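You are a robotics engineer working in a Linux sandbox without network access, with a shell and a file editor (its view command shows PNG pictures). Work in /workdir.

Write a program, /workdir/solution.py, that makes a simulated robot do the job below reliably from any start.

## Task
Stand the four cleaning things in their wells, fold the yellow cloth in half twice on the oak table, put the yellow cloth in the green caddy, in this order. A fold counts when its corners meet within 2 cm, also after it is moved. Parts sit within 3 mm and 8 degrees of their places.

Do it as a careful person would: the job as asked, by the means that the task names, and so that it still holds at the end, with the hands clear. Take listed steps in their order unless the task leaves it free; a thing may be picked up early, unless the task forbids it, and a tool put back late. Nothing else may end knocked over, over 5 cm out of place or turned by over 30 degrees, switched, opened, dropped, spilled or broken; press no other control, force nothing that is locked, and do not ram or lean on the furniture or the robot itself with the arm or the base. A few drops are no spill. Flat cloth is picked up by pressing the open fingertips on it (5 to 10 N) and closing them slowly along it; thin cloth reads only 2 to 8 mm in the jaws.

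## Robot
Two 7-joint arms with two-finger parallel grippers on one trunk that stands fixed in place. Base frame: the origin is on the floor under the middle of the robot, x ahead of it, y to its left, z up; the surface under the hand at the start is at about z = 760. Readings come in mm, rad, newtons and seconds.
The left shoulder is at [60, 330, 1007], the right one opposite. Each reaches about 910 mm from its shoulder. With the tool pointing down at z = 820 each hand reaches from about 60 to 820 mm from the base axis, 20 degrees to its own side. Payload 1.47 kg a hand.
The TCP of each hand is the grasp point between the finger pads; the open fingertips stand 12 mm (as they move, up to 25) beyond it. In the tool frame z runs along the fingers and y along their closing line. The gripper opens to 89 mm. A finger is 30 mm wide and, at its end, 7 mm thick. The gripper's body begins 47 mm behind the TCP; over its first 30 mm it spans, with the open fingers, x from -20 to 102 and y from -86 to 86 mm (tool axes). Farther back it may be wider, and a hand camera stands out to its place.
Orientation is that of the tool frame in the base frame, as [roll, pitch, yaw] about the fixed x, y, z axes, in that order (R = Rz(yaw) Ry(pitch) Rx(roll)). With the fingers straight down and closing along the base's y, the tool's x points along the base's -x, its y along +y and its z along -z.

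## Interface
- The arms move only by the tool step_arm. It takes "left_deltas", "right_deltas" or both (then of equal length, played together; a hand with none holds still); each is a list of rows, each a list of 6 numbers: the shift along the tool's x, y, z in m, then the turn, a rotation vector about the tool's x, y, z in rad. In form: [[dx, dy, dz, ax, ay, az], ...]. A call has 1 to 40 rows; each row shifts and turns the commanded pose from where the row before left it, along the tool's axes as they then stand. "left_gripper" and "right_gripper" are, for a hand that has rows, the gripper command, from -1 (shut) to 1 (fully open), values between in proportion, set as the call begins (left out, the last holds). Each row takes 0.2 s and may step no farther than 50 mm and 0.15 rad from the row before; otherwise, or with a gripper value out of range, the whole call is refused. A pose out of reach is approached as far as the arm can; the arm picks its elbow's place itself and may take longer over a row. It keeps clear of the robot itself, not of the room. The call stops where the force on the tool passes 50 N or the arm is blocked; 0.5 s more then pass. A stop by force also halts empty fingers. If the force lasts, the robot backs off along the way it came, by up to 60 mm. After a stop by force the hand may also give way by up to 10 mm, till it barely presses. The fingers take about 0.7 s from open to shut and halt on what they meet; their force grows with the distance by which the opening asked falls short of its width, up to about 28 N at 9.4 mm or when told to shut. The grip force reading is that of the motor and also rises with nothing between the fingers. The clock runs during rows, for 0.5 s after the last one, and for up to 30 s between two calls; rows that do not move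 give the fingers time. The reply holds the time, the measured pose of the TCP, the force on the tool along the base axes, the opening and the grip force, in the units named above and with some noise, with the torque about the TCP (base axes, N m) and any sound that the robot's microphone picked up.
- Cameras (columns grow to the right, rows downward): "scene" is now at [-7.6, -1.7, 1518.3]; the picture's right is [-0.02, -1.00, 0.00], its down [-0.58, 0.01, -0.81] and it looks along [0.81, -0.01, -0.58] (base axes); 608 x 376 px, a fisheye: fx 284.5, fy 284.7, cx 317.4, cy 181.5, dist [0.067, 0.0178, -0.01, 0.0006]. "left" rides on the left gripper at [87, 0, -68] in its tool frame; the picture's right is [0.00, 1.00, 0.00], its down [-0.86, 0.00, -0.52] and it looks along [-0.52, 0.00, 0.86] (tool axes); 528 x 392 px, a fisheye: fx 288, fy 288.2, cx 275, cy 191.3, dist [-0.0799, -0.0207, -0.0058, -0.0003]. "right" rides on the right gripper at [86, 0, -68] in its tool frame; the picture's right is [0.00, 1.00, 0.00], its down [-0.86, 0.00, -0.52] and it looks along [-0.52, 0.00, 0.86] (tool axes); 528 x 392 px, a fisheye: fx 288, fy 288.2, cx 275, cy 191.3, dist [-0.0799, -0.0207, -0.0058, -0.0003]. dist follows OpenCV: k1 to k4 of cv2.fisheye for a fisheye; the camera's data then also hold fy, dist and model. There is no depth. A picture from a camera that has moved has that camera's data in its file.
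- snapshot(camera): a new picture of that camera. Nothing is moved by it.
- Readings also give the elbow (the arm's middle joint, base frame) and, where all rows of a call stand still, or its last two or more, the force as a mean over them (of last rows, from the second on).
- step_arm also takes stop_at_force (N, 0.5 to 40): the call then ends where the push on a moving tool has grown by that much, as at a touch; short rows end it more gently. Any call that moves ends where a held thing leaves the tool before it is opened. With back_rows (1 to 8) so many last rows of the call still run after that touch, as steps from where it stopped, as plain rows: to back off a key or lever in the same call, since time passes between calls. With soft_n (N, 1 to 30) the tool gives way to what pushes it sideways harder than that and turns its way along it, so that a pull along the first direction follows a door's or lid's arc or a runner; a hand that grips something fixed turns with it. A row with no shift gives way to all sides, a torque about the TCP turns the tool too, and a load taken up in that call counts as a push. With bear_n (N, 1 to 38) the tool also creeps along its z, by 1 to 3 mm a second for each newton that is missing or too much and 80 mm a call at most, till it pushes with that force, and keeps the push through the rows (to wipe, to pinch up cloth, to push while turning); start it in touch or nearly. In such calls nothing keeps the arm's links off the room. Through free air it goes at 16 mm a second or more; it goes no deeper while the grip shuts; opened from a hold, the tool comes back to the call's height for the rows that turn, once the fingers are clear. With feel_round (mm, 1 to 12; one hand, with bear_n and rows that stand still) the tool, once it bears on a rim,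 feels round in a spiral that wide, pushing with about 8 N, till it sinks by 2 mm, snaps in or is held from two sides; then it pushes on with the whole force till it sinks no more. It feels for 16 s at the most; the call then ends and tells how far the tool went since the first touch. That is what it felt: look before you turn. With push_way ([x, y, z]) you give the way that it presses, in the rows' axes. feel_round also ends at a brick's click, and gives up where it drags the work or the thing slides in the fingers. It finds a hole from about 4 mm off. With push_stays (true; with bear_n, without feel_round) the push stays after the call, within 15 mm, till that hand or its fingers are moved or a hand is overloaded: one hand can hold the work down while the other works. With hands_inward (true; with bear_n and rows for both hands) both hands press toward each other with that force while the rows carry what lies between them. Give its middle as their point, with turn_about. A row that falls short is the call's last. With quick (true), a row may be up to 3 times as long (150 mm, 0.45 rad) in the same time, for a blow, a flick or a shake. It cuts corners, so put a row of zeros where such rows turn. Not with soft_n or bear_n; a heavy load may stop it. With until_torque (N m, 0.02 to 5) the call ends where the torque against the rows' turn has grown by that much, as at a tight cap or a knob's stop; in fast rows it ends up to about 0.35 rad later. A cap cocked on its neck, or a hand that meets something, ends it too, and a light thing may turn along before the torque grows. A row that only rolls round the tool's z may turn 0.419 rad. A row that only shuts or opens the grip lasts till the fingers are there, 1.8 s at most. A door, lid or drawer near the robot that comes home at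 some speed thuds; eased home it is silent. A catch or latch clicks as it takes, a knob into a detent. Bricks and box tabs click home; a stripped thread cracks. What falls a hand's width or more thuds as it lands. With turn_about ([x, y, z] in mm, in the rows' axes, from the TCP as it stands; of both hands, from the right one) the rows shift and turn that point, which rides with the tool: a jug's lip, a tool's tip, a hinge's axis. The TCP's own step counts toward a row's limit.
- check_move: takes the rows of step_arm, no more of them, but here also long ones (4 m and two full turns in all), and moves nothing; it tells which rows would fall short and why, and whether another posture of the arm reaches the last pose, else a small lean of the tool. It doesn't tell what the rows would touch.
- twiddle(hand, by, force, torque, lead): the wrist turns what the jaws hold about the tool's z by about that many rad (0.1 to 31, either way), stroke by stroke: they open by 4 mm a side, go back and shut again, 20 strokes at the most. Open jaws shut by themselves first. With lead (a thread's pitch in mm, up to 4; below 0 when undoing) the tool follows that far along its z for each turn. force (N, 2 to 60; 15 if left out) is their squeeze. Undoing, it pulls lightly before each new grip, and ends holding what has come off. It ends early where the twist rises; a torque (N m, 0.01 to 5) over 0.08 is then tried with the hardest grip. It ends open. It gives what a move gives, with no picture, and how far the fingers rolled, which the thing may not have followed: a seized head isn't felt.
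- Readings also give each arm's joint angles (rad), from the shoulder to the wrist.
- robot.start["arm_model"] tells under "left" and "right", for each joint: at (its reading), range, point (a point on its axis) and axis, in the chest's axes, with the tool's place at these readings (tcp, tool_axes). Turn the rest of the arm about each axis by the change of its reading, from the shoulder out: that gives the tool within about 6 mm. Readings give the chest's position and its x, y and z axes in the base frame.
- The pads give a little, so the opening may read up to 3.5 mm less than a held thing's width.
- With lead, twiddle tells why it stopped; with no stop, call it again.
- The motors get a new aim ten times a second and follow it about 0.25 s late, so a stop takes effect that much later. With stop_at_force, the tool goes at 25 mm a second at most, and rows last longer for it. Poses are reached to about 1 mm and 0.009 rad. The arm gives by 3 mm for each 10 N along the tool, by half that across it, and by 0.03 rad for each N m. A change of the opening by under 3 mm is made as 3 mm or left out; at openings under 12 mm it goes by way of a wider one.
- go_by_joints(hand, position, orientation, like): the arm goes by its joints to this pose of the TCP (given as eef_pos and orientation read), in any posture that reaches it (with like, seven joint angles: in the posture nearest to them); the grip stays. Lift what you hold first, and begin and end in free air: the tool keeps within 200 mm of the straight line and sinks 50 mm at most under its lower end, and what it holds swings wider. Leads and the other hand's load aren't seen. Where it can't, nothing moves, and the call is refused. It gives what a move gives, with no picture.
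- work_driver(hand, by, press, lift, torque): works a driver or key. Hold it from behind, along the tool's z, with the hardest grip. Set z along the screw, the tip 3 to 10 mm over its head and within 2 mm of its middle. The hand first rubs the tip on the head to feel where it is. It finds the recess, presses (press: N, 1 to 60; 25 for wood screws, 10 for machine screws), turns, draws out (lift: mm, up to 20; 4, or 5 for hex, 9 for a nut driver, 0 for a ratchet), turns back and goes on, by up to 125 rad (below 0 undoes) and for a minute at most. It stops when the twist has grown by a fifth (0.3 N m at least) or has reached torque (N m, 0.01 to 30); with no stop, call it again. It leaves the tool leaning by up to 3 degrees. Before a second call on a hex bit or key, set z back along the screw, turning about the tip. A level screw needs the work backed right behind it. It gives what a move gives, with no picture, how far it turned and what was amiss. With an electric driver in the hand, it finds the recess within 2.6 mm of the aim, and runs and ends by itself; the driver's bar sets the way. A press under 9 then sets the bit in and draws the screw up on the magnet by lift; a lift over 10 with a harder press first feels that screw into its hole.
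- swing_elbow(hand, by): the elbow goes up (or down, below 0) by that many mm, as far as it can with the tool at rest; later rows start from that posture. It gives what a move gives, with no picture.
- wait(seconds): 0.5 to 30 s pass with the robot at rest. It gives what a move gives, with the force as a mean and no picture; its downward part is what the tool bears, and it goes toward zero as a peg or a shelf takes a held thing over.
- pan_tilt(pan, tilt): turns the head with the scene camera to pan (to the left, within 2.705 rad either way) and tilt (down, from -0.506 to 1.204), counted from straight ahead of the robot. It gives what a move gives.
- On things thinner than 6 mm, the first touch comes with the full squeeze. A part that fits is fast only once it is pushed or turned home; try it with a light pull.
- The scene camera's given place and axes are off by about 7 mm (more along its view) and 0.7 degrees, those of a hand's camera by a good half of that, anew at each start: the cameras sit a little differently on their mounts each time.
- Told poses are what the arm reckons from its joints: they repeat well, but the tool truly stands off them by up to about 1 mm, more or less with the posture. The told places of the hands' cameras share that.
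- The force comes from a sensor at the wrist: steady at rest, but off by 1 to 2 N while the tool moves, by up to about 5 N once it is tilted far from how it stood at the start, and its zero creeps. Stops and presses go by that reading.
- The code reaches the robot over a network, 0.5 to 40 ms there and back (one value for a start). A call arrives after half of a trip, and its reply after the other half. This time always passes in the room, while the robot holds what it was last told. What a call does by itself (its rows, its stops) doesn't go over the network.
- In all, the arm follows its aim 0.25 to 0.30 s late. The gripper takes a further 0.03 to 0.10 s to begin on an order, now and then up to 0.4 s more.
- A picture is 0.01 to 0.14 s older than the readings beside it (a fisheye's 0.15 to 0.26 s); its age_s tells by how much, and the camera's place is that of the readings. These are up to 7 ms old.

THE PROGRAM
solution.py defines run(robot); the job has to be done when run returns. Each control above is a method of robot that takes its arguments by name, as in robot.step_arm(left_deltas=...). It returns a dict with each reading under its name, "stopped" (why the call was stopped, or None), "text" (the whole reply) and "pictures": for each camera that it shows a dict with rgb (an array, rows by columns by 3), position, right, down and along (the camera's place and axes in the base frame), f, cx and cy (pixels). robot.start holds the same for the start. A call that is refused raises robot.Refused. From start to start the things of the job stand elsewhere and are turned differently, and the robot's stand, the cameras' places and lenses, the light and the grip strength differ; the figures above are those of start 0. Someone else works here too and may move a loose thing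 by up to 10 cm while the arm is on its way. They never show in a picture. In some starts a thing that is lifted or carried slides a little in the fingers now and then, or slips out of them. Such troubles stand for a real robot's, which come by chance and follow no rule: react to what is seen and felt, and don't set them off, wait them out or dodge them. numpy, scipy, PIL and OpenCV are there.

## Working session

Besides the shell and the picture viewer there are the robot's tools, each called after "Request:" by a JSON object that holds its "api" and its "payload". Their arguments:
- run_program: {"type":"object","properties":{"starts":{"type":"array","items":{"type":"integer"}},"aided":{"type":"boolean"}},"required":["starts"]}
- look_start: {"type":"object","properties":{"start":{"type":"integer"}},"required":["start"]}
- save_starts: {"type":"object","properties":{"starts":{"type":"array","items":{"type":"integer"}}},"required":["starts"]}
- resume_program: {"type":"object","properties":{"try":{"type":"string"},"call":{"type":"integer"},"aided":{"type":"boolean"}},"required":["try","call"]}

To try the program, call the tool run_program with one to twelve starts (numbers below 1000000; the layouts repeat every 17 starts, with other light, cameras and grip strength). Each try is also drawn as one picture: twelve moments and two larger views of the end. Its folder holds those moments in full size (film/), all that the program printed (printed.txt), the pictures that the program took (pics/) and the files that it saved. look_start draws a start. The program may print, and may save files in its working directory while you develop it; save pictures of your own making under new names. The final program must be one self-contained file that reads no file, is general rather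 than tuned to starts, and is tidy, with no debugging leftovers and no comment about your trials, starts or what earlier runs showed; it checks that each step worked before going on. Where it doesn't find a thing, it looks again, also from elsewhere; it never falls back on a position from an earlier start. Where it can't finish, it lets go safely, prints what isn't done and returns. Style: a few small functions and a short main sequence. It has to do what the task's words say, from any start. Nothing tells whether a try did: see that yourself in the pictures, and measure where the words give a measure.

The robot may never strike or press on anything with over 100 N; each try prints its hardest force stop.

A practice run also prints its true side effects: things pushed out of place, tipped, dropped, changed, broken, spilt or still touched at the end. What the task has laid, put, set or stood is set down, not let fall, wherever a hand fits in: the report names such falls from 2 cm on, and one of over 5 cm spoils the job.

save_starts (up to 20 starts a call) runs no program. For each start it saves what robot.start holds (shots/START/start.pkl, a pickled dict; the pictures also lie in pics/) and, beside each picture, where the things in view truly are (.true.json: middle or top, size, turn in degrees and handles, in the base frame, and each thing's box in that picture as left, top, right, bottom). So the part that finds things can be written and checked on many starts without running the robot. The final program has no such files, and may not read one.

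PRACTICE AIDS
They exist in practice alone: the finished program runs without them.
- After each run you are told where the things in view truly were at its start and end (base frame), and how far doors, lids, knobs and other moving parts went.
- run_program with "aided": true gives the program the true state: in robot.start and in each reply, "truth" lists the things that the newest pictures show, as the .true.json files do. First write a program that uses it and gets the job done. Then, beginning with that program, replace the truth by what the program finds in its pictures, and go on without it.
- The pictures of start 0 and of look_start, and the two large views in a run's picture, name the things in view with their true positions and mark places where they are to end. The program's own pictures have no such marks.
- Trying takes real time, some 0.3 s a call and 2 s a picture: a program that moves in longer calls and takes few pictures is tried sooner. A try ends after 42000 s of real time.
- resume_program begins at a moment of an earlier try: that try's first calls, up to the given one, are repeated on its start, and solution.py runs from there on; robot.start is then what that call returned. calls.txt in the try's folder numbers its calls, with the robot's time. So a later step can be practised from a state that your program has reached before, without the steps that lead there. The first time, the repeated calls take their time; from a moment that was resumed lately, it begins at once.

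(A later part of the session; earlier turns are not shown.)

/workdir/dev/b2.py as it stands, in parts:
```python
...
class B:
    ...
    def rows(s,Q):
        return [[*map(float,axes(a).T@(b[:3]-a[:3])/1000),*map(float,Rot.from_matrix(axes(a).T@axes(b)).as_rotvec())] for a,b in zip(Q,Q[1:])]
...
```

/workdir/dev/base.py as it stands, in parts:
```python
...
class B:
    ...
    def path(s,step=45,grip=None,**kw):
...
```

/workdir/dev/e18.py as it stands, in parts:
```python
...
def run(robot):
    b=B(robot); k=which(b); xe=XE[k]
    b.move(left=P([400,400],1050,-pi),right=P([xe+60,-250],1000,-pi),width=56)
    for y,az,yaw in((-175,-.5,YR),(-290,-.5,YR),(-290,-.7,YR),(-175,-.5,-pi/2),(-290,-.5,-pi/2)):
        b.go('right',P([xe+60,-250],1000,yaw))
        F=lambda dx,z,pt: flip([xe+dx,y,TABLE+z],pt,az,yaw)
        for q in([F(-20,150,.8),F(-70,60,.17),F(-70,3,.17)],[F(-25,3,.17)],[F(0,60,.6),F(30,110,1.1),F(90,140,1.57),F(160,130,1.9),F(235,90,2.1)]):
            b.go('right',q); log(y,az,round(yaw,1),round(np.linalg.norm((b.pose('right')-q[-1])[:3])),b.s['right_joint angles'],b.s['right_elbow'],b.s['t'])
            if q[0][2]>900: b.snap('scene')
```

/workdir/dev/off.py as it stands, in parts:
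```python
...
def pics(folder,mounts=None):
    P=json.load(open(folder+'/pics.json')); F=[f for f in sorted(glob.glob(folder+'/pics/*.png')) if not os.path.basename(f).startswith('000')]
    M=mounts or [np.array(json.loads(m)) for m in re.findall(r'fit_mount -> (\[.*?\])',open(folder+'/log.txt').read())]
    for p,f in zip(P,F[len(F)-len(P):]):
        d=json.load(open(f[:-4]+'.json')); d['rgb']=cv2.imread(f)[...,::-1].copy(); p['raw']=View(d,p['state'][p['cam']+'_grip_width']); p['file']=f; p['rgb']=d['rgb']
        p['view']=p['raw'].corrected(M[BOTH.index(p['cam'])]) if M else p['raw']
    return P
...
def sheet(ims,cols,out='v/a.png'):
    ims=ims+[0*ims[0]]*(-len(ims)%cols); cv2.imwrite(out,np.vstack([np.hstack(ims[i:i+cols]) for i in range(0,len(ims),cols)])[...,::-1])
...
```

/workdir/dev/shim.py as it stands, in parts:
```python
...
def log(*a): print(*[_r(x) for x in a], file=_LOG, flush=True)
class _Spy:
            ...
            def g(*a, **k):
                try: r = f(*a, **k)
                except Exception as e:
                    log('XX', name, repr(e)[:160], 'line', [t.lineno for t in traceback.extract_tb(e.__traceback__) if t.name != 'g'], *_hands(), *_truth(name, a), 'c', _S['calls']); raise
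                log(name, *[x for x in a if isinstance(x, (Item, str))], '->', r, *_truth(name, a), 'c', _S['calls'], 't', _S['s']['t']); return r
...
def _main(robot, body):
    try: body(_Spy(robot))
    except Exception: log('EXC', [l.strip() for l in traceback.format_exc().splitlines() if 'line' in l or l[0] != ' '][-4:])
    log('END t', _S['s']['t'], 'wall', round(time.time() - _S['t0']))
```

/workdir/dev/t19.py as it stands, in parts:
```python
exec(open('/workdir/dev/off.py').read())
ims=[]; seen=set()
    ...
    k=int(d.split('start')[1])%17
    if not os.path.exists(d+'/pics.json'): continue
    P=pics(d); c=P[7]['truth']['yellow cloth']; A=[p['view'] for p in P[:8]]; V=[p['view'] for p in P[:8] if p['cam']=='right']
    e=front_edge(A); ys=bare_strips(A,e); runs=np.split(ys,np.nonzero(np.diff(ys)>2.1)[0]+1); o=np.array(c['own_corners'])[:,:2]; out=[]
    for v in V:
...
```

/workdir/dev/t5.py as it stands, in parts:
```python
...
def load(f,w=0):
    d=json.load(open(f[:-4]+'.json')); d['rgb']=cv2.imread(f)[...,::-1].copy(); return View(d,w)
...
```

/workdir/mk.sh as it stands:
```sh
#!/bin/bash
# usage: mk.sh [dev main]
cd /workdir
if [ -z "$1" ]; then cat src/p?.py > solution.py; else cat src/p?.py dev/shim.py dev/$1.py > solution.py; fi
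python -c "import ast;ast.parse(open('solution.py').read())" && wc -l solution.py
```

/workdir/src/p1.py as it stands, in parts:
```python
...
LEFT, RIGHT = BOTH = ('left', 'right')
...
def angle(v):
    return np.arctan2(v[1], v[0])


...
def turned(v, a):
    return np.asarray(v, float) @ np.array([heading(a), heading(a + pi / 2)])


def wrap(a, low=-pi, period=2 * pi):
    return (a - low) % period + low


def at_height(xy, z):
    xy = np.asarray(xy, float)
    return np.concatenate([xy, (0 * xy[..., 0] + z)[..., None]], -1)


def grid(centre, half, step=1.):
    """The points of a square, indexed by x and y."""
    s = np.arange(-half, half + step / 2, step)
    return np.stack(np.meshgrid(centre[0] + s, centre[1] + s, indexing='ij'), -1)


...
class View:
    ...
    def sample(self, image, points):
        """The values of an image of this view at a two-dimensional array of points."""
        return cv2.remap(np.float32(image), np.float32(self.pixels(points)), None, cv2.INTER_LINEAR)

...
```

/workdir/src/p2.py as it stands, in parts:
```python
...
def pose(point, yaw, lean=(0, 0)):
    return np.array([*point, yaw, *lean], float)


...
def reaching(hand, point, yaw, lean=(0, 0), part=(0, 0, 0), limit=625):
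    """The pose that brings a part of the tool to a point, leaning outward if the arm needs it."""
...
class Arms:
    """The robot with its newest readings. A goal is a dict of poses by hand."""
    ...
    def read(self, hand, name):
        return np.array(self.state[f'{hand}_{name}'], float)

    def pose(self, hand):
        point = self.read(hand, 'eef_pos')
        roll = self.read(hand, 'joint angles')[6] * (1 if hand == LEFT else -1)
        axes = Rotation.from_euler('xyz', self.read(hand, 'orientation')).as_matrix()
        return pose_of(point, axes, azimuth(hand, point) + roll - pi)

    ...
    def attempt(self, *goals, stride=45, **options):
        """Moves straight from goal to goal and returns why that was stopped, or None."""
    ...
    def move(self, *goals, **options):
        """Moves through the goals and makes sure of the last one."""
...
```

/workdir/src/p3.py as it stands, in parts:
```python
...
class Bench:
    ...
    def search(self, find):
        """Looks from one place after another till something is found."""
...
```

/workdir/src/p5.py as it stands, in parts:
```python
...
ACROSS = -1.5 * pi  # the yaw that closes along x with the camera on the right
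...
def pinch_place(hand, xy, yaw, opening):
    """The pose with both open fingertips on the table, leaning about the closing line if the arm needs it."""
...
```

```bash
cd /workdir; cat > lg.py <<'E'
import sys,re,glob
for f in sorted(glob.glob(f'runs/{int(sys.argv[1]):03d}_start*/log.txt')):
    if len(sys.argv)>3 and f.split('start')[1].split('/')[0] not in sys.argv[3:]: continue
    print('==',f.split('/')[1])
    for l in open(f):
        l=re.sub(r' wall \d+| -> None|\.0\b','',l.rstrip()).replace(', ',',').replace("'",'')
        if len(sys.argv)>2 and not re.search(sys.argv[2],l): continue
        print(l[:210])
E
python lg.py 30 '^(?!fit_mount|side_from|box_of)'
```

```text
== 030_start34
cloth_lane -> -206 c 21 t 24
edge 434.5
slide T [[533,-58,761],[466,-103,761],[466,-253,761],[629,-97,762]] gaps [104,150,81,226] max 226 0.29 c 29 t 52.8
fetch_heap -> [.,{left: [627.5,-96.6],right: [467.5,-251.6]}] T [[533,-58,761],[466,-103,761],[466,-253,761],[629,-97,762]] gaps [104,150,81,226] max 226 0.29 c 35 t 57.7
pinch -> True T [[533,-58,761],[466,-103,761],[466,-253,761],[613,-91,761]] gaps [87,150,81,219] max 219 0.29 w 2.9 0 c 44 t 74.9
pinch -> True T [[533,-59,761],[466,-103,761],[463,-236,761],[601,-95,768]] gaps [77,133,80,197] max 197 0.3 w 2.9 2.3 c 53 t 87.3
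draw_taut -> 281.5 T [[509,-67,792],[478,-320,800],[498,-350,1028],[501,-59,1029]] gaps [237,231,255,291] max 369 0.08 w 2.9 2.3 c 61 t 96.2
spread T [[413,-52,754],[412,-343,754],[644,-350,761],[703,-65,761]] gaps [290,232,291,291] max 403 0.91 c 68 t 110.3
pinch -> True T [[444,-52,761],[443,-346,762],[643,-352,761],[678,-61,762]] gaps [234,200,294,293] max 369 0.78 w 3.6 3.2 c 78 t 128
draw_taut -> 281.5 T [[605,-57,799],[594,-341,804],[593,-350,806],[609,-61,801]] gaps [6,9,284,289] max 293 0.07 w 3.6 3.2 c 84 t 134.1
fold_once T [[594,-56,761],[587,-347,761],[597,-355,761],[597,-58,764]] gaps [5,13,291,297] max 299 0.49 c 89 t 141.9
slide T [[410,-82,757],[703,-88,761],[710,-78,761],[413,-78,763]] gaps [8,12,293,297] max 300 0.48 c 96 t 156.7
bring_to_edge -> [.,[414.1,-75]] T [[410,-82,757],[703,-88,761],[710,-78,761],[413,-78,763]] gaps [8,12,293,297] max 300 0.48 c 99 t 160.8
scoop -> [439,0] T [[419,-82,785],[703,-88,761],[710,-79,761],[424,-78,791]] gaps [9,11,285,288] max 292 0.47 w 2.9 0 c 104 t 172.2
fold_again T [[626,-76,768],[621,-80,761],[628,-69,761],[629,-74,763]] gaps [6,13,9,5] max 13 0.24 c 111 t 184.3
slide T [[445,-67,768],[446,-72,761],[437,-63,761],[443,-63,762]] gaps [7,13,9,6] max 13 0.25 c 122 t 201.8
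slide T [[417,-80,769],[421,-85,758],[413,-78,752],[416,-77,760]] gaps [10,12,13,9] max 18 0.25 c 129 t 212.8
slide T [[417,-83,769],[420,-87,757],[413,-81,752],[415,-79,760]] gaps [10,10,13,8] max 18 0.25 c 136 t 224.2
slide T [[418,-83,769],[420,-87,757],[412,-81,752],[415,-80,760]] gaps [10,11,13,9] max 18 0.25 c 143 t 235.4
slide T [[417,-84,769],[420,-88,757],[412,-81,751],[415,-80,760]] gaps [10,12,13,10] max 19 0.25 c 150 t 246.6
XX bring_to_edge Failed(the cloth cannot be brought to the edge) line [834] l[455,124.9,980] F[0.5,0.4,-0.5] w0 r[478.8,-155.2,850] F[0.1,0,-0.1] w75.7 T [[417,-84,769],[420,-88,757],[412,-81,751],[415,-80,760]
XX put_in_caddy Failed(the cloth cannot be brought to the edge) line [893,834] l[455,124.9,980] F[0.5,0.4,-0.5] w0 r[478.8,-155.2,850] F[0.1,0,-0.1] w75.7 T [[417,-84,769],[420,-88,757],[412,-81,751],[415,-80,7
EXC [outline,corner = bring_to_edge(bench,25),File "solution.py",line 957,in g,File "solution.py",line 834,in bring_to_edge,<run_path>.Failed: the cloth cannot be brought to the edge]
END t 246.6
== 030_start36
cloth_lane -> -297.4 c 21 t 22.3
edge 434.5
slide T [[511,-174,761],[481,-257,761],[533,-394,761],[619,-189,761]] gaps [109,147,88,222] max 222 0.3 c 32 t 53.6
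fetch_heap -> [.,{left: [619.3,-191.4],right: [534.3,-392.4]}] T [[511,-174,761],[481,-257,761],[533,-394,761],[619,-189,761]] gaps [109,147,88,222] max 222 0.3 c 38 t 58.9
pinch -> True T [[514,-175,761],[481,-257,761],[534,-394,761],[602,-191,761]] gaps [89,147,88,214] max 220 0.29 w 2.3 0 c 48 t 76.6
pinch -> True T [[515,-177,761],[480,-257,761],[529,-378,761],[594,-198,764]] gaps [82,131,87,191] max 201 0.28 w 2.3 2.9 c 57 t 93
draw_taut -> 274.5 T [[499,-146,792],[479,-403,801],[491,-438,1030],[500,-142,1028]] gaps [236,232,258,296] max 377 0.08 w 2.3 2.9 c 64 t 102.4
spread T [[417,-137,756],[417,-427,760],[648,-437,761],[702,-155,761]] gaps [286,231,290,287] max 394 0.9 c 71 t 114.3
pinch -> True T [[445,-138,761],[449,-429,762],[640,-435,761],[679,-147,761]] gaps [234,191,291,291] max 364 0.75 w 3.9 3.6 c 79 t 131.5
draw_taut -> 281.5 T [[603,-148,801],[596,-433,803],[600,-442,806],[608,-152,804]] gaps [7,10,285,290] max 294 0.08 w 3.9 3.6 c 85 t 137.5
fold_once T [[597,-150,762],[590,-440,761],[596,-447,762],[599,-154,766]] gaps [6,9,290,293] max 297 0.48 c 90 t 145.4
slide T [[411,-173,754],[701,-179,761],[708,-173,762],[413,-171,762]] gaps [8,9,290,295] max 297 0.47 c 97 t 159.9
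bring_to_edge -> [.,[414.6,-170.4]] T [[411,-173,754],[701,-179,761],[708,-173,762],[413,-171,762]] gaps [8,9,290,295] max 297 0.47 c 100 t 164.3
scoop -> [436.4,-0.18] T [[417,-174,783],[701,-179,761],[708,-173,762],[423,-171,789]] gaps [9,9,285,286] max 292 0.46 w 2.9 0 c 105 t 176.2
fold_again T [[591,-165,768],[585,-169,761],[592,-163,762],[594,-165,765]] gaps [4,9,10,4] max 11 0.24 c 112 t 188.9
slide T [[428,-160,769],[431,-166,761],[426,-159,762],[428,-157,765]] gaps [5,9,10,4] max 10 0.24 c 123 t 207
slide T [[417,-166,768],[421,-171,758],[415,-164,757],[417,-163,762]] gaps [7,9,12,5] max 12 0.25 c 130 t 218.6
bring_to_edge -> [.,[416.4,-161.9]] T [[417,-166,768],[421,-171,758],[415,-164,757],[417,-163,762]] gaps [7,9,12,5] max 12 0.25 c 133 t 222.8
scoop -> [436.1,-0.19] T [[429,-167,793],[424,-176,771],[417,-171,770],[424,-164,785]] gaps [10,9,24,18] max 26 0.23 w 4.4 0 c 138 t 234.4
put_in_caddy T [[531,67,772],[526,66,765],[519,69,767],[526,72,768]] gaps [8,8,9,8] max 13 0.25 c 146 t 252.6
FINAL T [[531,67,772],[526,66,765],[519,69,767],[526,72,768]] gaps [8,8,9,8] max 13 0.25 [T,[591,18],4.45]
END t 255.3
== 030_start38
cloth_lane -> -206 c 22 t 29.4
edge 334.5
slide T [[424,-61,761],[363,-124,761],[358,-252,761],[516,-93,761]] gaps [97,128,88,224] max 224 0.28 c 30 t 58.9
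fetch_heap -> [.,{left: [515.3,-95.7],right: [362.3,-253.7]}] T [[424,-61,761],[363,-124,761],[358,-252,761],[516,-93,761]] gaps [97,128,88,224] max 224 0.28 c 36 t 64.4
pinch -> False T [[424,-60,761],[363,-124,761],[357,-252,761],[500,-81,763]] gaps [79,128,88,223] max 223 0.31 w 0 0 c 46 t 78.5
pinch -> True T [[425,-57,761],[363,-124,761],[357,-252,761],[502,-82,761]] gaps [81,128,91,223] max 223 0.31 w 2.8 0 c 60 t 99.3
pinch -> True T [[423,-58,761],[363,-124,761],[361,-240,761],[493,-95,762]] gaps [79,116,89,196] max 196 0.29 w 2.8 2.8 c 69 t 114.7
draw_taut -> 267.5 T [[401,-31,846],[388,-278,810],[397,-342,1031],[414,-67,1022]] gaps [180,230,250,276] max 362 0.12 w 2.8 2.8 c 75 t 122.3
spread T [[364,-9,762],[319,-294,762],[547,-338,761],[555,-67,761]] gaps [200,232,289,271] max 376 0.83 c 82 t 134.3
pinch -> True T [[393,-12,762],[347,-300,762],[544,-340,761],[557,-62,761]] gaps [171,201,292,278] max 361 0.71 w 3.6 4 c 91 t 153.1
draw_taut -> 281.5 T [[500,-56,802],[496,-344,803],[499,-353,805],[510,-60,812]] gaps [15,10,288,293] max 297 0.06 w 3.6 4 c 97 t 159.1
fold_once T [[494,-57,761],[493,-347,761],[496,-356,761],[492,-62,763]] gaps [6,9,290,294] max 299 0.47 c 102 t 166.8
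slide T [[312,-81,757],[604,-82,761],[612,-78,761],[316,-83,762]] gaps [7,9,292,296] max 300 0.47 c 109 t 180
bring_to_edge -> [.,[313.5,-79]] T [[312,-81,757],[604,-82,761],[612,-78,761],[316,-83,762]] gaps [7,9,292,296] max 300 0.47 c 112 t 184.1
scoop -> [339,0] T [[319,-82,783],[604,-82,761],[612,-78,761],[328,-82,791]] gaps [12,9,286,286] max 294 0.46 w 2.4 0 c 117 t 194.7
fold_again T [[565,-81,768],[566,-83,761],[574,-79,762],[566,-83,767]] gaps [2,9,7,10] max 11 0.24 c 124 t 207.9
slide T [[323,-73,768],[324,-72,761],[321,-64,762],[324,-72,767]] gaps [2,9,7,10] max 11 0.24 c 135 t 225.2
slide T [[320,-74,769],[322,-73,759],[318,-65,759],[321,-73,767]] gaps [2,9,10,12] max 14 0.24 c 142 t 236.7
slide T [[316,-75,768],[319,-74,756],[316,-66,755],[318,-74,766]] gaps [3,9,12,14] max 16 0.24 c 149 t 247.8
bring_to_edge -> [.,[318.5,-63.4]] T [[316,-75,768],[319,-74,756],[316,-66,755],[318,-74,766]] gaps [3,9,12,14] max 16 0.24 c 152 t 252
scoop -> [339,0] T [[326,-76,793],[321,-78,775],[317,-72,773],[326,-75,789]] gaps [4,7,19,19] max 22 0.24 w 4.4 0 c 157 t 263.8
put_in_caddy T [[390,191,773],[382,194,765],[381,201,766],[389,193,771]] gaps [3,7,12,12] max 15 0.24 c 165 t 281.6
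FINAL T [[390,191,773],[382,194,765],[381,201,766],[389,193,771]] gaps [3,7,12,12] max 15 0.24 [T,[454,161],4.71]
END t 284
== 030_start45
cloth_lane -> -206 c 21 t 23.1
edge 434.5
fetch_heap -> [.,{left: [675.5,-97],right: [593.5,-280]}] T [[600,-95,771],[562,-157,761],[595,-280,761],[678,-93,761]] gaps [79,127,73,205] max 205 0.25 c 25 t 45.4
pinch -> True T [[600,-98,766],[562,-157,761],[595,-281,761],[671,-96,761]] gaps [71,128,70,200] max 200 0.25 w 2.3 0 c 33 t 57.5
pinch -> True T [[602,-99,767],[562,-157,761],[591,-263,761],[666,-108,761]] gaps [65,110,71,172] max 172 0.24 w 2.3 2.9 c 41 t 70.8
draw_taut -> 274.5 T [[502,-44,803],[480,-306,801],[495,-346,1029],[509,-57,1019]] gaps [217,232,263,290] max 377 0.09 w 2.3 2.3 c 48 t 79.2
spread T [[426,-35,761],[411,-326,755],[644,-345,761],[661,-62,761]] gaps [237,234,291,284] max 379 0.87 c 55 t 91.2
pinch -> True T [[463,-33,761],[442,-326,763],[640,-346,761],[649,-54,761]] gaps [187,199,294,292] max 360 0.71 w 4.3 2.9 c 65 t 111.6
draw_taut -> 274.5 T [[606,-49,813],[592,-338,803],[595,-352,807],[607,-62,806]] gaps [15,15,290,290] max 303 0.1 w 4.3 2.9 c 70 t 116.7
fold_once T [[580,-49,761],[594,-342,761],[596,-357,761],[594,-61,761]] gaps [18,15,293,296] max 308 0.5 c 75 t 125.4
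slide T [[407,-94,759],[701,-76,761],[716,-73,761],[420,-80,761]] gaps [19,15,295,296] max 310 0.5 c 82 t 138.4
bring_to_edge -> [.,[419.2,-79]] T [[407,-94,759],[701,-76,761],[716,-73,761],[420,-80,761]] gaps [19,15,295,296] max 310 0.5 c 85 t 142.6
scoop -> [439,0] T [[417,-95,788],[701,-76,761],[716,-73,761],[425,-84,773]] gaps [20,15,286,291] max 301 0.49 w 2.9 0 c 90 t 154.1
fold_again T [[632,-80,771],[609,-68,761],[624,-64,761],[627,-70,779]] gaps [14,16,28,19] max 28 0.24 c 97 t 166.9
slide T [[429,-63,771],[419,-86,755],[417,-72,753],[419,-68,779]] gaps [14,14,30,26] max 30 0.25 c 108 t 183.7
bring_to_edge -> [.,[417.5,-64]] T [[429,-63,771],[419,-86,755],[417,-72,753],[419,-68,779]] gaps [14,14,30,26] max 30 0.25 c 111 t 187.9
scoop -> [439,0] T [[436,-63,782],[425,-87,782],[420,-74,779],[423,-67,789]] gaps [15,14,26,13] max 26 0.24 w 4 0 c 116 t 199.7
put_in_caddy T [[546,99,765],[522,118,775],[528,102,778],[530,95,765]] gaps [16,17,32,15] max 32 0.25 c 124 t 221.2
FINAL T [[546,99,765],[522,118,775],[528,102,778],[530,95,765]] gaps [16,17,32,15] max 32 0.25 [T,[575,162],1.99]
END t 228.6
== 030_start46
cloth_lane -> -329.1 c 22 t 31.1
edge 432.5
slide T [[513,-213,763],[489,-284,761],[536,-410,764],[621,-216,761]] gaps [108,135,75,212] max 212 0.28 c 33 t 62.5
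fetch_heap -> [.,{left: [618.3,-218],right: [534.3,-407]}] T [[513,-213,763],[489,-284,761],[536,-410,764],[621,-216,761]] gaps [108,135,75,212] max 212 0.28 c 39 t 68.3
XX spread Failed(a place is out of reach) line [775,753,389] l[526.1,-121,935.5] F[-0.5,-0.1,-0.7] w41.5 r[534.6,-546.1,919.8] F[-0.1,0.1,0.2] w0 T [[513,-213,763],[489,-284,761],[536,-410,764],[621,-216,761]] 
EXC [take_corner(arms,LEFT,outline,corners[LEFT]),File "solution.py",line 753,in take_corner,File "solution.py",line 389,in move,<run_path>.Failed: a place is out of reach]
END t 73.5
```

```bash
cd /workdir; python lg.py 30 'box_of|side_from' 34 46 45; tail -n 4 runs/030_start46/calls.txt | cut -c1-600; cat dev/ik.py | head -50; cat > dev/tops.py <<'E'
exec(open('/workdir/dev/off.py').read())
# tops.py run regex cols starts... : table-plane views of the cloth in pictures whose call stack matches
ims=[]
for d in sorted(glob.glob(f'runs/{int(sys.argv[1]):03d}_start*')):
    if sys.argv[4:] and d.split('start')[1] not in sys.argv[4:]: continue
    for p in pics(d)[8:]:
        if not re.search(sys.argv[2],' '.join(p['where'])): continue
        c=p['truth']['yellow cloth']; v=p['view']; m=np.array(c['centre'][:2]); xy=grid(m,185)
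        im=v.sample(v.rgb,at_height(xy,762)); im=np.uint8(np.clip(im*150/max(30,np.percentile(im[...,0],60)),0,255))[::-1,::-1].copy()
        for i,o in enumerate(c['own_corners']): cv2.circle(im,tuple((185-(np.array(o[:2])-m))[::-1].astype(int)),3,[(255,0,0),(255,0,255),(0,255,255),(0,0,255)][i],1)
        cv2.putText(im,f"{d.split('start')[1]} c{p['call']} {p['where'][-2] if p['where'][-1]=='overlook' else p['where'][-1]}",(3,14),0,.5,(255,255,255)); ims.append(im)
sheet(ims,int(sys.argv[3]))
E
python dev/tops.py 30 'fold_once|take_corner|bring' 5 45 38
```

```text
== 030_start34
side_from -> [[698.2,-167.2],[-0.97,0.25]] c 25 t 46.1
side_from -> [[627.5,-96.6],[-0.94,0.34]] c 36 t 59.7
side_from -> [[628.1,-96.7],[-0.94,0.35]] c 39 t 63.5
side_from -> [[466.5,-251.7],[-0.07,1]] c 45 t 76.4
side_from -> [[464.1,-252.7],[-0.03,1]] c 48 t 79.5
box_of -> [[531.2,-205.3],-0.01,[142.7,301.2]] c 92 t 146.9
box_of -> [[560.6,-144.7],-0.01,[302.5,143.8]] c 99 t 160.8
box_of -> [[554.7,-138],-0.02,[154.5,141.9]] c 118 t 193.5
box_of -> [[482.2,-154],-0.27,[147.3,154.3]] c 125 t 205.9
box_of -> [[473.7,-155.5],-0.07,[143.7,156.7]] c 132 t 217.1
box_of -> [[475,-155.8],-0.04,[144,155.5]] c 139 t 228.6
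box_of -> [[476.1,-155.6],-0.02,[143.3,155.6]] c 146 t 239.7
== 030_start45
side_from -> [[675.6,-98.5],[-1,-0.07]] c 26 t 47.2
side_from -> [[676.7,-95.3],[-1,-0.08]] c 29 t 51.1
side_from -> [[592.3,-280.2],[-0.16,0.99]] c 34 t 59
side_from -> [[593.3,-280.2],[-0.21,0.98]] c 37 t 61.3
box_of -> [[527.6,-203.7],-0.02,[147.2,307.3]] c 78 t 129.5
box_of -> [[562.1,-143.8],-0.01,[309,147.7]] c 85 t 142.6
box_of -> [[556,-138],0,[154,150]] c 104 t 175.7
box_of -> [[485.9,-139.2],0.02,[153.4,156.5]] c 111 t 187.9
== 030_start46
side_from -> [[695.6,-264.6],[-0.98,-0.22]] c 29 t 56.2
side_from -> [[617.9,-216.6],[-0.98,-0.21]] c 40 t 70.5
39 68.3 s snapshot
40 70.5 s step_arm
41 72.8 s step_arm
42 73.5 s step_arm
import numpy as np,pickle,os
from scipy.spatial.transform import Rotation as Rot
_S=pickle.load(open('/workdir/shots/0/start.pkl','rb')); AM=_S['arm_model']
def fk(h,q,full=False):
    m=AM[h]; R=np.eye(3); t=np.zeros(3); ax=[]; pt=[]
    for a,p,d in zip(np.array(m['axis']),np.array(m['point']),np.array(q)-m['at']):
        a=a/np.linalg.norm(a); ax.append(R@a); pt.append(R@p+t+[0,0,1007]); r=Rot.from_rotvec(a*d).as_matrix(); t=t+R@(p-r@p); R=R@r
    T=R@m['tcp']+t+[0,0,1007]; A=R@np.array(m['tool_axes']).T
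    return (T,A,np.array(ax),np.array(pt)) if full else (T,A)
def ik(h,q,p,R,n=60):
    q=np.array(q,float); rg=np.array(AM[h]['range'])
    for _ in range(n):
        T,A,ax,pt=fk(h,q,True); e=np.r_[(p-T)/300,Rot.from_matrix(R@A.T).as_rotvec()]
        if np.linalg.norm(e)<1e-3: break
        J=np.vstack([np.cross(ax,T-pt).T/300,ax.T]); q=np.clip(q+np.clip(J.T@np.linalg.solve(J@J.T+1e-3*np.eye(6),e),-.2,.2),*rg.T)
    return q,np.linalg.norm(e)
```

View /workdir/v/a.png

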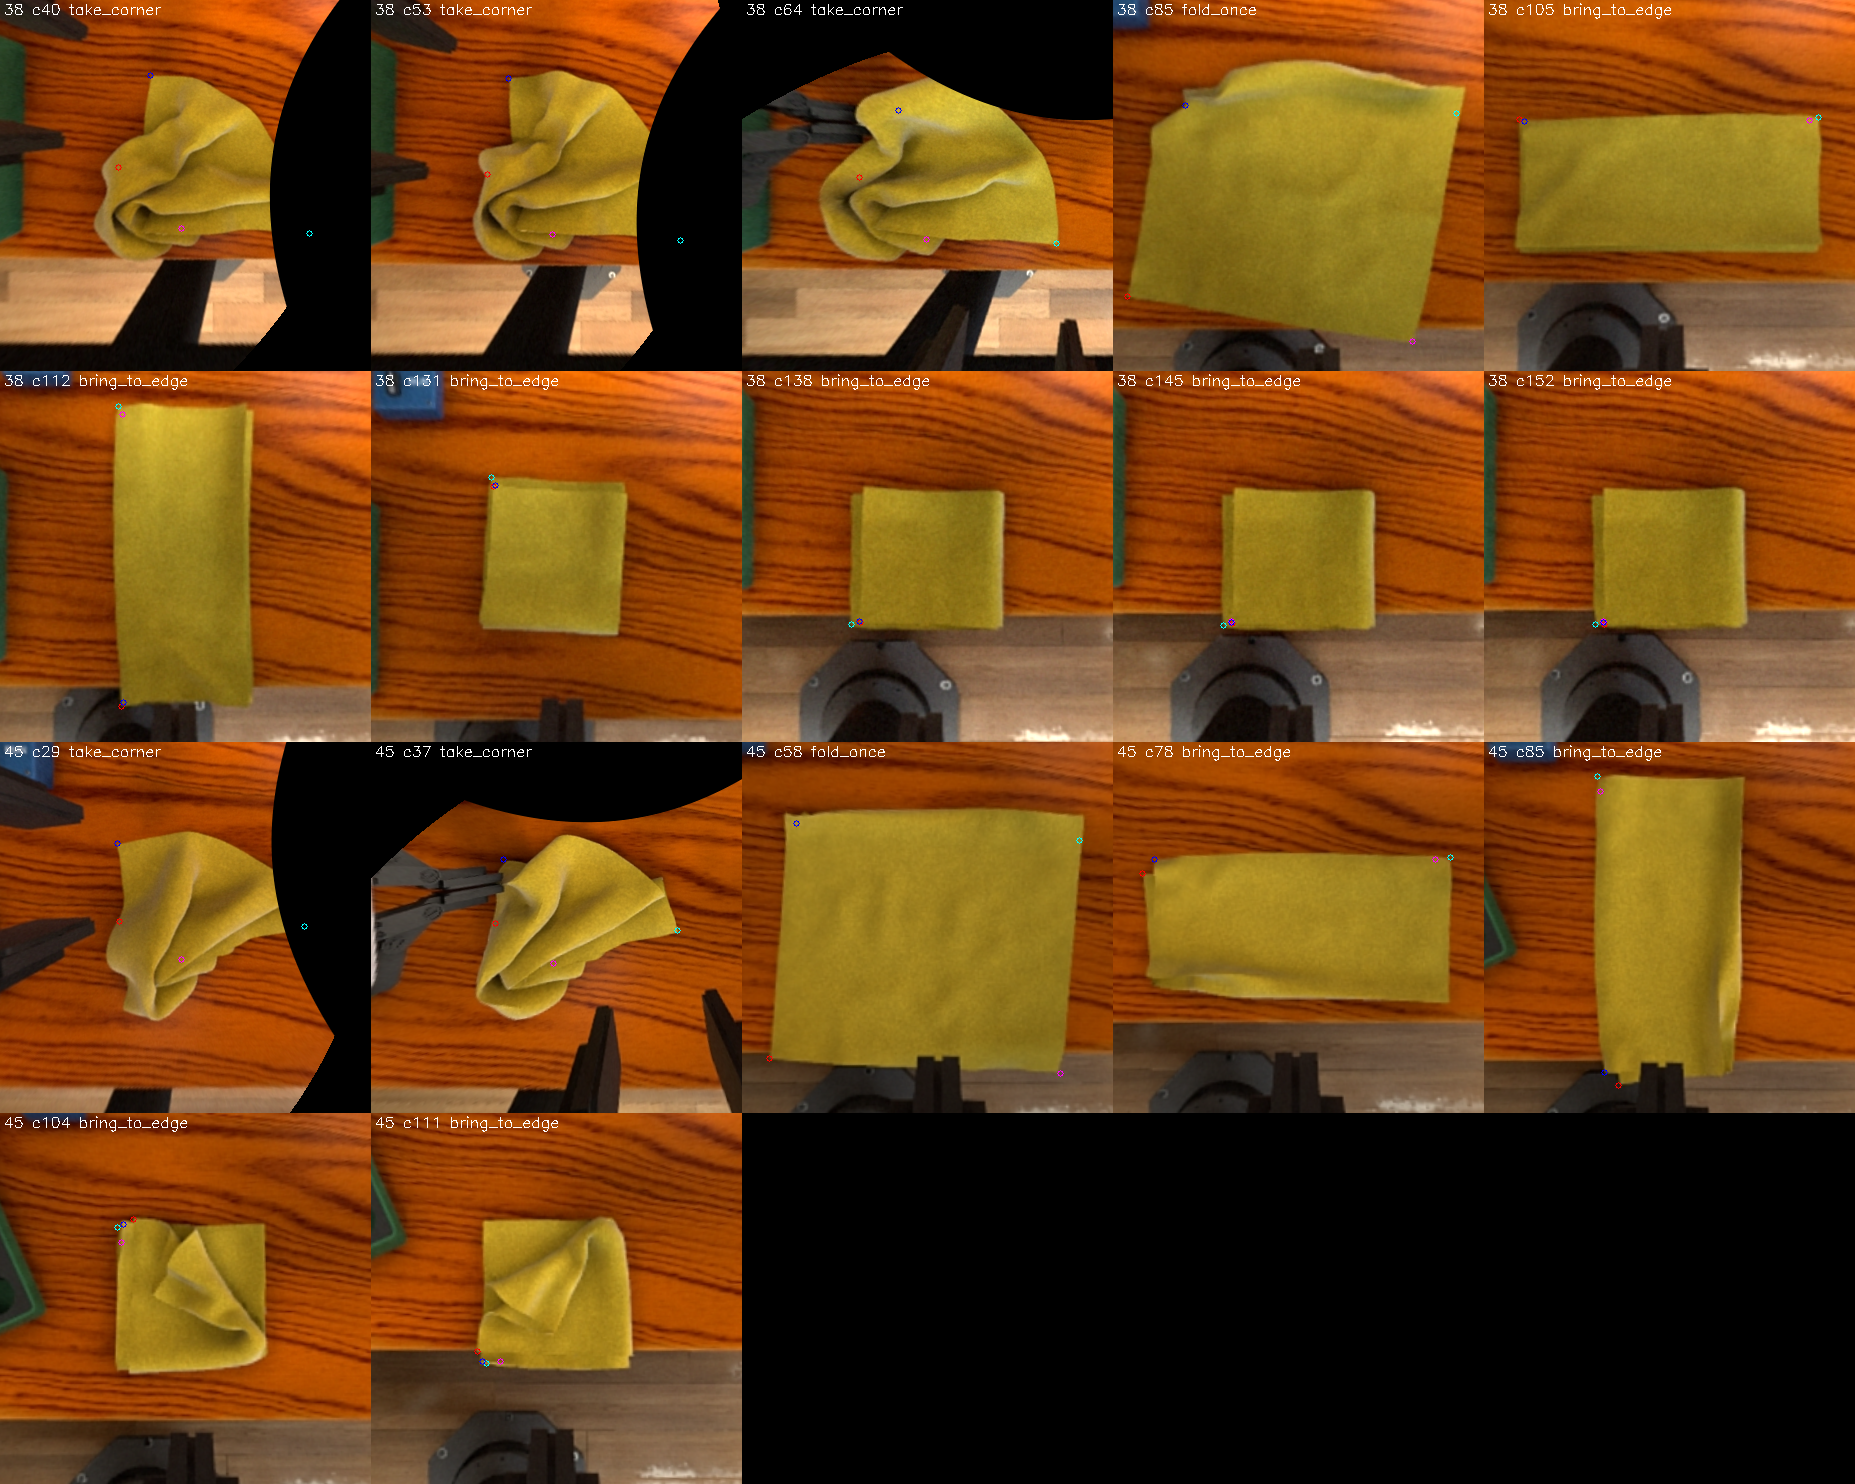

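```bash
cd /workdir; cat >> dev/shim.py <<'E'
_mv=Arms.move
def _move(self,*g,**o):
    try: return _mv(self,*g,**o)
    except Failed as e:
        if 'reach' in str(e):
            log('   SHORT',g[-1],{h:self.pose(h) for h in g[-1]},[self.state[h+'_joint angles'] for h in g[-1]],self.state['text'][:200])
            st=self.step; self.step=lambda rows,**k:log('   CHECK',self.robot.check_move(**{h+'_deltas':rows[h].tolist() for h in rows})['text'][:900])
            self.attempt(g[-1]); self.step=st
        raise
Arms.move=_move
E
cat > dev/r1.py <<'E'
def _body(robot):
    arms=Arms(robot); log(arms.pose(LEFT),arms.state['left_joint angles'],arms.state['left_elbow'],arms.state['right_elbow'])
    corner,along=np.array([617.9,-216.6]),np.array([-.98,-.21])
    q=pinch_place(LEFT,corner+29*along+5*turned(along,pi/2),ACROSS+wrap(angle(along)-pi),42); log(q)
    arms.move({LEFT:reaching(LEFT,q[:3]+[0,0,110],q[3],q[4:],limit=642)})
def run(robot): _main(robot,_body)
E
./mk.sh r1
```

```text
982 solution.py
```

Request:
{"api": "resume_program", "payload": {"try": "030_start46", "call": 40, "aided": true}}

```text
start 46: the program ran to its end; ended at 74 s after 3 calls; force stops 0; side effects: none; picture: runs/031_start46/film.png
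truly, at the start (base frame, mm): green caddy middle [568.0, -21.0, 773.0], turned -81.0 degrees; screen spray middle [751.0, 321.0, 818.0], turned 107.0 degrees; alcohol bottle middle [545.0, 352.0, 805.0], turned 34.0 degrees; swab tube middle [536.0, 206.0, 804.0], turned 127.0 degrees; lens brush middle [669.0, 215.0, 805.0], turned -100.0 degrees; yellow cloth middle [608.0, -329.0, 776.0], its own corners [[602.0, -260.0, 770.0], [571.0, -327.0, 761.0], [609.0, -451.0, 764.0], [700.0, -263.0, 761.0]], 27% lying open; green caddy top [573.0, -50.0, 764.0], turned -81.0 degrees; fan tester switch middle [755.0, -42.0, 788.0], turned to -9.0 degrees (shut -9.0, open 9.0)
truly, at the end (base frame, mm): green caddy middle [568.0, -21.0, 773.0], turned -81.0 degrees; screen spray middle [751.0, 321.0, 818.0], turned 107.0 degrees; alcohol bottle middle [545.0, 352.0, 805.0], turned 34.0 degrees; swab tube middle [536.0, 206.0, 804.0], turned 127.0 degrees; lens brush middle [669.0, 215.0, 805.0], turned -100.0 degrees; yellow cloth middle [526.0, -283.0, 771.0], its own corners [[513.0, -213.0, 763.0], [489.0, -284.0, 761.0], [536.0, -410.0, 764.0], [621.0, -216.0, 761.0]], 28% lying open; green caddy top [573.0, -50.0, 764.0], turned -81.0 degrees; cover screw middle [615.0, -738.0, 799.0], turned -94.0 degrees; cover screw middle [655.0, -741.0, 799.0], turned -94.0 degrees; parts dish middle [765.0, -590.0, 770.0], turned -90.0 degrees; fan tester middle [790.0, -50.0, 776.0], turned -90.0 degrees; brick cover middle [630.0, -815.0, 797.0], turned -94.0 degrees; cross screwdriver middle [505.0, -830.0, 775.0], turned -88.0 degrees; grey power brick middle [630.0, -815.0, 777.0], turned -94.0 degrees; mains connector middle [765.0, 74.0, 767.0], turned 0.0 degrees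; current dial middle [877.0, 23.0, 825.0], turned to -0.0 degrees (shut 0.0, open 240.0)
truly, parts that move: fan tester switch turns from -9 (shut) to 9 (open) degrees: -9 at the start, -9 to -9 on the way, -9 at the end; load switch turns from -9 (shut) to 9 (open) degrees: -9 at the start, -9 to -9 on the way, -9 at the end; current dial turns from 0 (shut) to 240 (open) degrees: -0 at the start, -0 to -0 on the way, -0 at the end; blower rotor turns from 0 (shut) to 360 (open) degrees: 0 at the start, 0 to 0 on the way, 0 at the end
```

```bash
cd /workdir; cat runs/031*/log.txt | cut -c1-1200
```

```text
[453.4, 3.3, 978.9, -4.7, -0.0, -0.0] [2.62, -0.65, -1.61, 1.81, -0.67, 1.36, -0.4] [242.2, 373.0, 1238.9] [121.9, -496.0, 1246.0]
[590.8, -228.8, 787.0, -4.5, 0.1, -0.3]
   SHORT {'left': [590.8, -228.8, 897.0, -4.5, 0.1, -0.3]} {'left': [527.5, -121.2, 934.8, -4.6, 0.1, -0.2]} [[3.06, -1.17, -1.61, 1.37, -1.17, 1.44, -0.16]] t: 73.5
left_eef_pos: [527.5, -121.2, 934.8]
left_orientation: [-3.11, -0.168, -1.456]
left_contact_force: [-0.5, -0.1, -0.6]
left_torque: [0.0, -0.07, 0.02]
left_grip_width: 0.0
left_gripper_force: 2
   CHECK left hand would fall short: row 1, 2, 3 (row 1: joint 1 at its end (1 is at the shoulder); short by 44.0 mm and 0.052 rad; another posture of the arm reaches the last pose)
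EXC ['File "solution.py", line 981, in _body', 'File "solution.py", line 969, in _move', 'File "solution.py", line 389, in move', '<run_path>.Failed: a place is out of reach']
END t 73.5 wall 150
```

```bash
cd /workdir; python - <<'E'
import json,glob,sys,numpy as np
sys.path.insert(0,'dev'); from ik import *
for h in AM: print(h,np.round(AM[h]['range'],2).tolist()); print(np.round(AM[h]['axis'],2).tolist(),AM[h]['at'])
for d in ['runs/030_start36','runs/030_start46']:
    print(d)
    for p in json.load(open(d+'/pics.json'))[::2]:
        s=p['state']; print(p['call'],p['where'][-1][:9],*[f"{np.int32(s[h+'_eef_pos']).tolist()} {np.round(s[h+'_joint angles'],1).tolist()} e{np.int32(s[h+'_elbow']).tolist()}".replace(', ',',') for h in('left','right')])
for d in sorted(glob.glob('runs/02[89]_start*')):
    P=json.load(open(d+'/pics.json')); print(d[5:],[np.round(p['state']['left_joint angles'][:3],1).tolist() for p in (P[0],P[7],P[-1])],np.round(P[-1]['state']['right_joint angles'][:3],1))
E
```

```text
left [[-3.05, 3.05], [-2.02, 2.06], [-3.05, 3.05], [-0.05, 3.16], [-3.05, 3.05], [-1.66, 3.11], [-3.05, 3.05]]
[[0.0, 0.0, -1.0], [-1.0, 0.08, 0.0], [0.03, 0.37, -0.93], [-0.45, 0.84, 0.32], [-0.85, -0.51, 0.15], [-0.51, 0.86, 0.0], [0.0, -0.0, 1.0]] [-1.49261, -0.37734, 1.03638, 1.92981, 0.3255, 1.41983, 2.60019]
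right [[-3.05, 3.05], [-2.02, 2.06], [-3.05, 3.05], [-0.05, 3.16], [-3.05, 3.05], [-1.66, 3.11], [-3.05, 3.05]]
[[0.0, 0.0, 1.0], [-0.49, 0.87, 0.0], [0.1, 0.06, 0.99], [-0.62, 0.78, 0.02], [0.74, 0.6, -0.3], [-0.63, 0.78, 0.0], [-0.0, 0.0, -1.0]] [0.50929, 0.11327, 0.16441, 1.75964, -0.0192, 1.27025, -2.46406]
runs/030_start36
4 survey [593,232,1057] [-0.1,0.7,0.6,0.9,-0.4,2.0,3.0] e[274,318,1214] [586,-365,1053] [0.2,0.7,-0.8,0.9,0.5,2.1,-3.0] e[277,-311,1209]
9 survey [590,177,1052] [-0.1,0.5,0.9,1.3,-0.7,1.8,2.2] e[241,315,1243] [590,-424,1052] [0.4,0.5,-1.0,1.4,0.7,1.7,-2.2] e[225,-307,1254]
14 survey [566,319,1053] [-0.7,-0.3,0.7,2.1,0.2,0.8,-0.2] e[55,279,1300] [566,-280,1053] [1.8,0.7,-2.0,2.1,0.8,1.1,-0.5] e[71,-149,1243]
19 survey [580,423,1052] [-0.8,0.2,0.5,1.6,0.3,1.4,-1.8] e[157,389,1281] [581,-176,1052] [1.4,1.1,-1.8,1.4,0.7,1.7,1.2] e[163,-89,1148]
25 overlook [453,32,982] [-0.3,0.1,1.0,1.9,-0.1,1.2,-0.8] e[134,308,1294] [506,-249,1053] [2.1,0.8,-2.2,2.2,0.8,1.1,-0.4] e[6,-135,1226]
35 overlook [453,32,982] [-0.3,0.1,1.0,1.9,-0.1,1.2,-0.8] e[134,307,1294] [480,-374,1053] [2.1,0.7,-2.4,2.4,0.6,1.0,-0.6] e[8,-187,1263]
42 take_corn [590,-199,896] [0.5,1.1,0.7,0.7,-0.5,1.2,-0.6] e[293,172,1102] [534,-532,919] [1.8,-0.3,-2.1,1.9,-0.3,1.0,-0.2] e[134,-441,1273]
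74 overlook [455,32,979] [-0.1,0.1,0.8,1.9,-0.1,1.2,-0.9] e[132,302,1295] [471,-297,1053] [0.9,-0.7,-0.6,2.4,-0.6,1.0,0.5] e[-11,-464,1263]
100 overlook [453,32,979] [-0.1,0.1,0.8,1.9,-0.1,1.2,-0.9] e[129,299,1295] [472,-232,1053] [1.2,-0.7,-0.7,2.3,-0.7,1.1,0.8] e[39,-484,1260]
115 look_at_c [584,49,1023] [-0.4,0.4,1.0,1.6,-0.0,1.1,-1.1] e[215,354,1259] [565,-539,998] [1.7,-0.7,-1.7,1.6,-0.7,1.4,0.0] e[139,-512,1227]
126 overlook [455,32,980] [-0.4,0.1,1.0,1.9,-0.1,1.2,-0.8] e[137,310,1294] [389,-231,1053] [0.5,-0.8,-0.1,2.6,-0.3,1.0,0.5] e[-84,-421,1251]
142 put_in_ca [625,-4,1059] [0.2,0.8,0.8,0.7,-0.6,1.7,-1.1] e[287,241,1179] [563,-547,1000] [0.3,0.4,-0.9,1.6,0.3,1.3,-0.6] e[200,-323,1268]
runs/030_start46
5 survey [594,232,1058] [0.8,0.8,-1.2,0.9,0.5,2.0,2.5] e[256,206,1192] [586,-365,1052] [0.2,0.7,-0.7,0.9,0.5,2.0,-2.9] e[275,-313,1211]
10 survey [589,176,1052] [1.2,0.7,-1.2,1.3,0.2,1.6,1.7] e[178,167,1227] [589,-423,1053] [0.4,0.4,-0.9,1.4,0.7,1.7,-2.1] e[219,-316,1258]
15 survey [566,320,1054] [1.4,-0.6,-1.1,2.1,-0.7,1.0,0.5] e[77,474,1267] [567,-279,1052] [0.9,-0.2,-0.7,2.1,-0.3,0.8,0.3] e[65,-377,1301]
20 survey [581,422,1052] [1.8,-1.0,-1.4,1.5,-0.7,1.6,-1.1] e[160,563,1162] [581,-177,1053] [1.0,0.4,-0.6,1.4,-0.2,1.5,1.8] e[166,-234,1268]
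26 overlook [453,2,978] [2.6,-0.7,-1.6,1.8,-0.7,1.4,-0.4] e[242,373,1238] [503,-250,1053] [1.0,-0.5,-0.6,2.3,-0.5,0.9,0.6] e[29,-433,1284]
36 overlook [453,3,979] [2.6,-0.7,-1.6,1.8,-0.7,1.4,-0.4] e[242,372,1237] [539,-336,1052] [1.0,-0.5,-0.9,2.2,-0.6,0.9,0.4] e[40,-447,1280]
028_start0 [[-2.4, -0.8, 2.1], [-1.4, 0.9, 1.7], [-0.8, -0.6, 1.0]] [ 0.1 -0.4 -0.3]
028_start1 [[-0.1, 0.7, 0.6], [-0.8, 0.2, 0.5], [0.1, -0.2, 0.3]] [ 0.3 -0.4 -0.4]
028_start14 [[0.2, 0.6, 0.1], [-0.2, 0.2, -0.2], [0.5, -0.1, 0.1]] [ 1.7  0.7 -2.3]
028_start2 [[0.1, 0.6, 0.3], [-0.4, 0.2, 0.0], [0.3, 0.2, 0.1]] [ 0.7 -0.6 -0.8]
028_start4 [[0.8, 0.8, -1.2], [1.8, -1.1, -1.3], [1.9, -0.7, -1.1]] [ 0.2 -0.4 -0.4]
028_start5 [[-0.1, 0.7, 0.7], [-0.8, 0.2, 0.5], [-0.1, -0.3, 0.4]] [ 0.  -0.4 -0.2]
028_start7 [[-0.1, 0.7, 0.6], [-0.8, 0.2, 0.5], [0.1, 0.7, 0.3]] [ 1.5  0.8 -2.2]
028_start8 [[0.2, 0.6, 0.1], [-0.2, 0.2, -0.2], [0.3, 0.8, -0.3]] [ 0.3 -0.4 -0.4]
029_start37 [[-2.4, -0.8, 2.1], [-1.4, 0.8, 1.6], [-0.7, -0.4, 1.1]] [ 0.1 -0.4 -0.3]
029_start40 [[0.7, 0.8, -1.0], [1.7, -0.9, -1.5], [2.5, 0.4, -1.9]] [ 0.5 -0.5 -0.6]
029_start43 [[0.6, 0.7, -0.8], [1.8, -0.6, -1.8], [2.1, 0.5, -1.6]] [ 0.4 -0.4 -0.6]
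029_start44 [[0.1, 0.6, 0.2], [-0.2, 0.2, -0.2], [0.4, -0.2, 0.1]] [ 0.6 -0.5 -0.6]
029_start46 [[0.8, 0.8, -1.2], [1.8, -1.1, -1.4], [2.8, -0.5, -1.9]] [ 0.8 -0.6 -0.8]
029_start47 [[0.5, 0.6, -0.5], [0.3, 0.3, -0.8], [2.1, 0.4, -1.5]] [ 1.7  0.7 -2.3]
029_start49 [[0.5, 0.6, -0.4], [0.3, 0.3, -0.7], [2.6, -0.2, -1.9]] [ 0.8 -0.6 -0.8]
029_start50 [[-0.1, 0.6, 0.6], [-0.7, 0.2, 0.4], [0.2, -0.1, 0.2]] [ 0.8 -0.6 -0.8]
```

```bash
cd /workdir; cat > dev/raw.py <<'E'
exec(open('/workdir/dev/off.py').read())
# raw.py run regex cols scale starts...
ims=[]; z=float(sys.argv[4])
for d in sorted(glob.glob(f'runs/{int(sys.argv[1]):03d}_start*')):
    if sys.argv[5:] and d.split('start')[1] not in sys.argv[5:]: continue
    for p in pics(d)[8:]:
        if not re.search(sys.argv[2],' '.join(p['where'])+' '+p['cam']): continue
        im=p['rgb']*(150/max(30,np.percentile(p['rgb'][...,0],70))); im=cv2.resize(np.uint8(np.clip(im,0,255)),None,fx=z,fy=z,interpolation=cv2.INTER_AREA)
        cv2.putText(im,f"{d.split('start')[1]} c{p['call']} {p['cam'][0]}",(3,14),0,.5,(255,255,255)); ims.append(im)
sheet(ims,int(sys.argv[3]))
E
python dev/raw.py 30 'fold_again left|put_in_caddy left|look_at_caddy' 4 .8 36 38 45
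```

```text
(no output)
```

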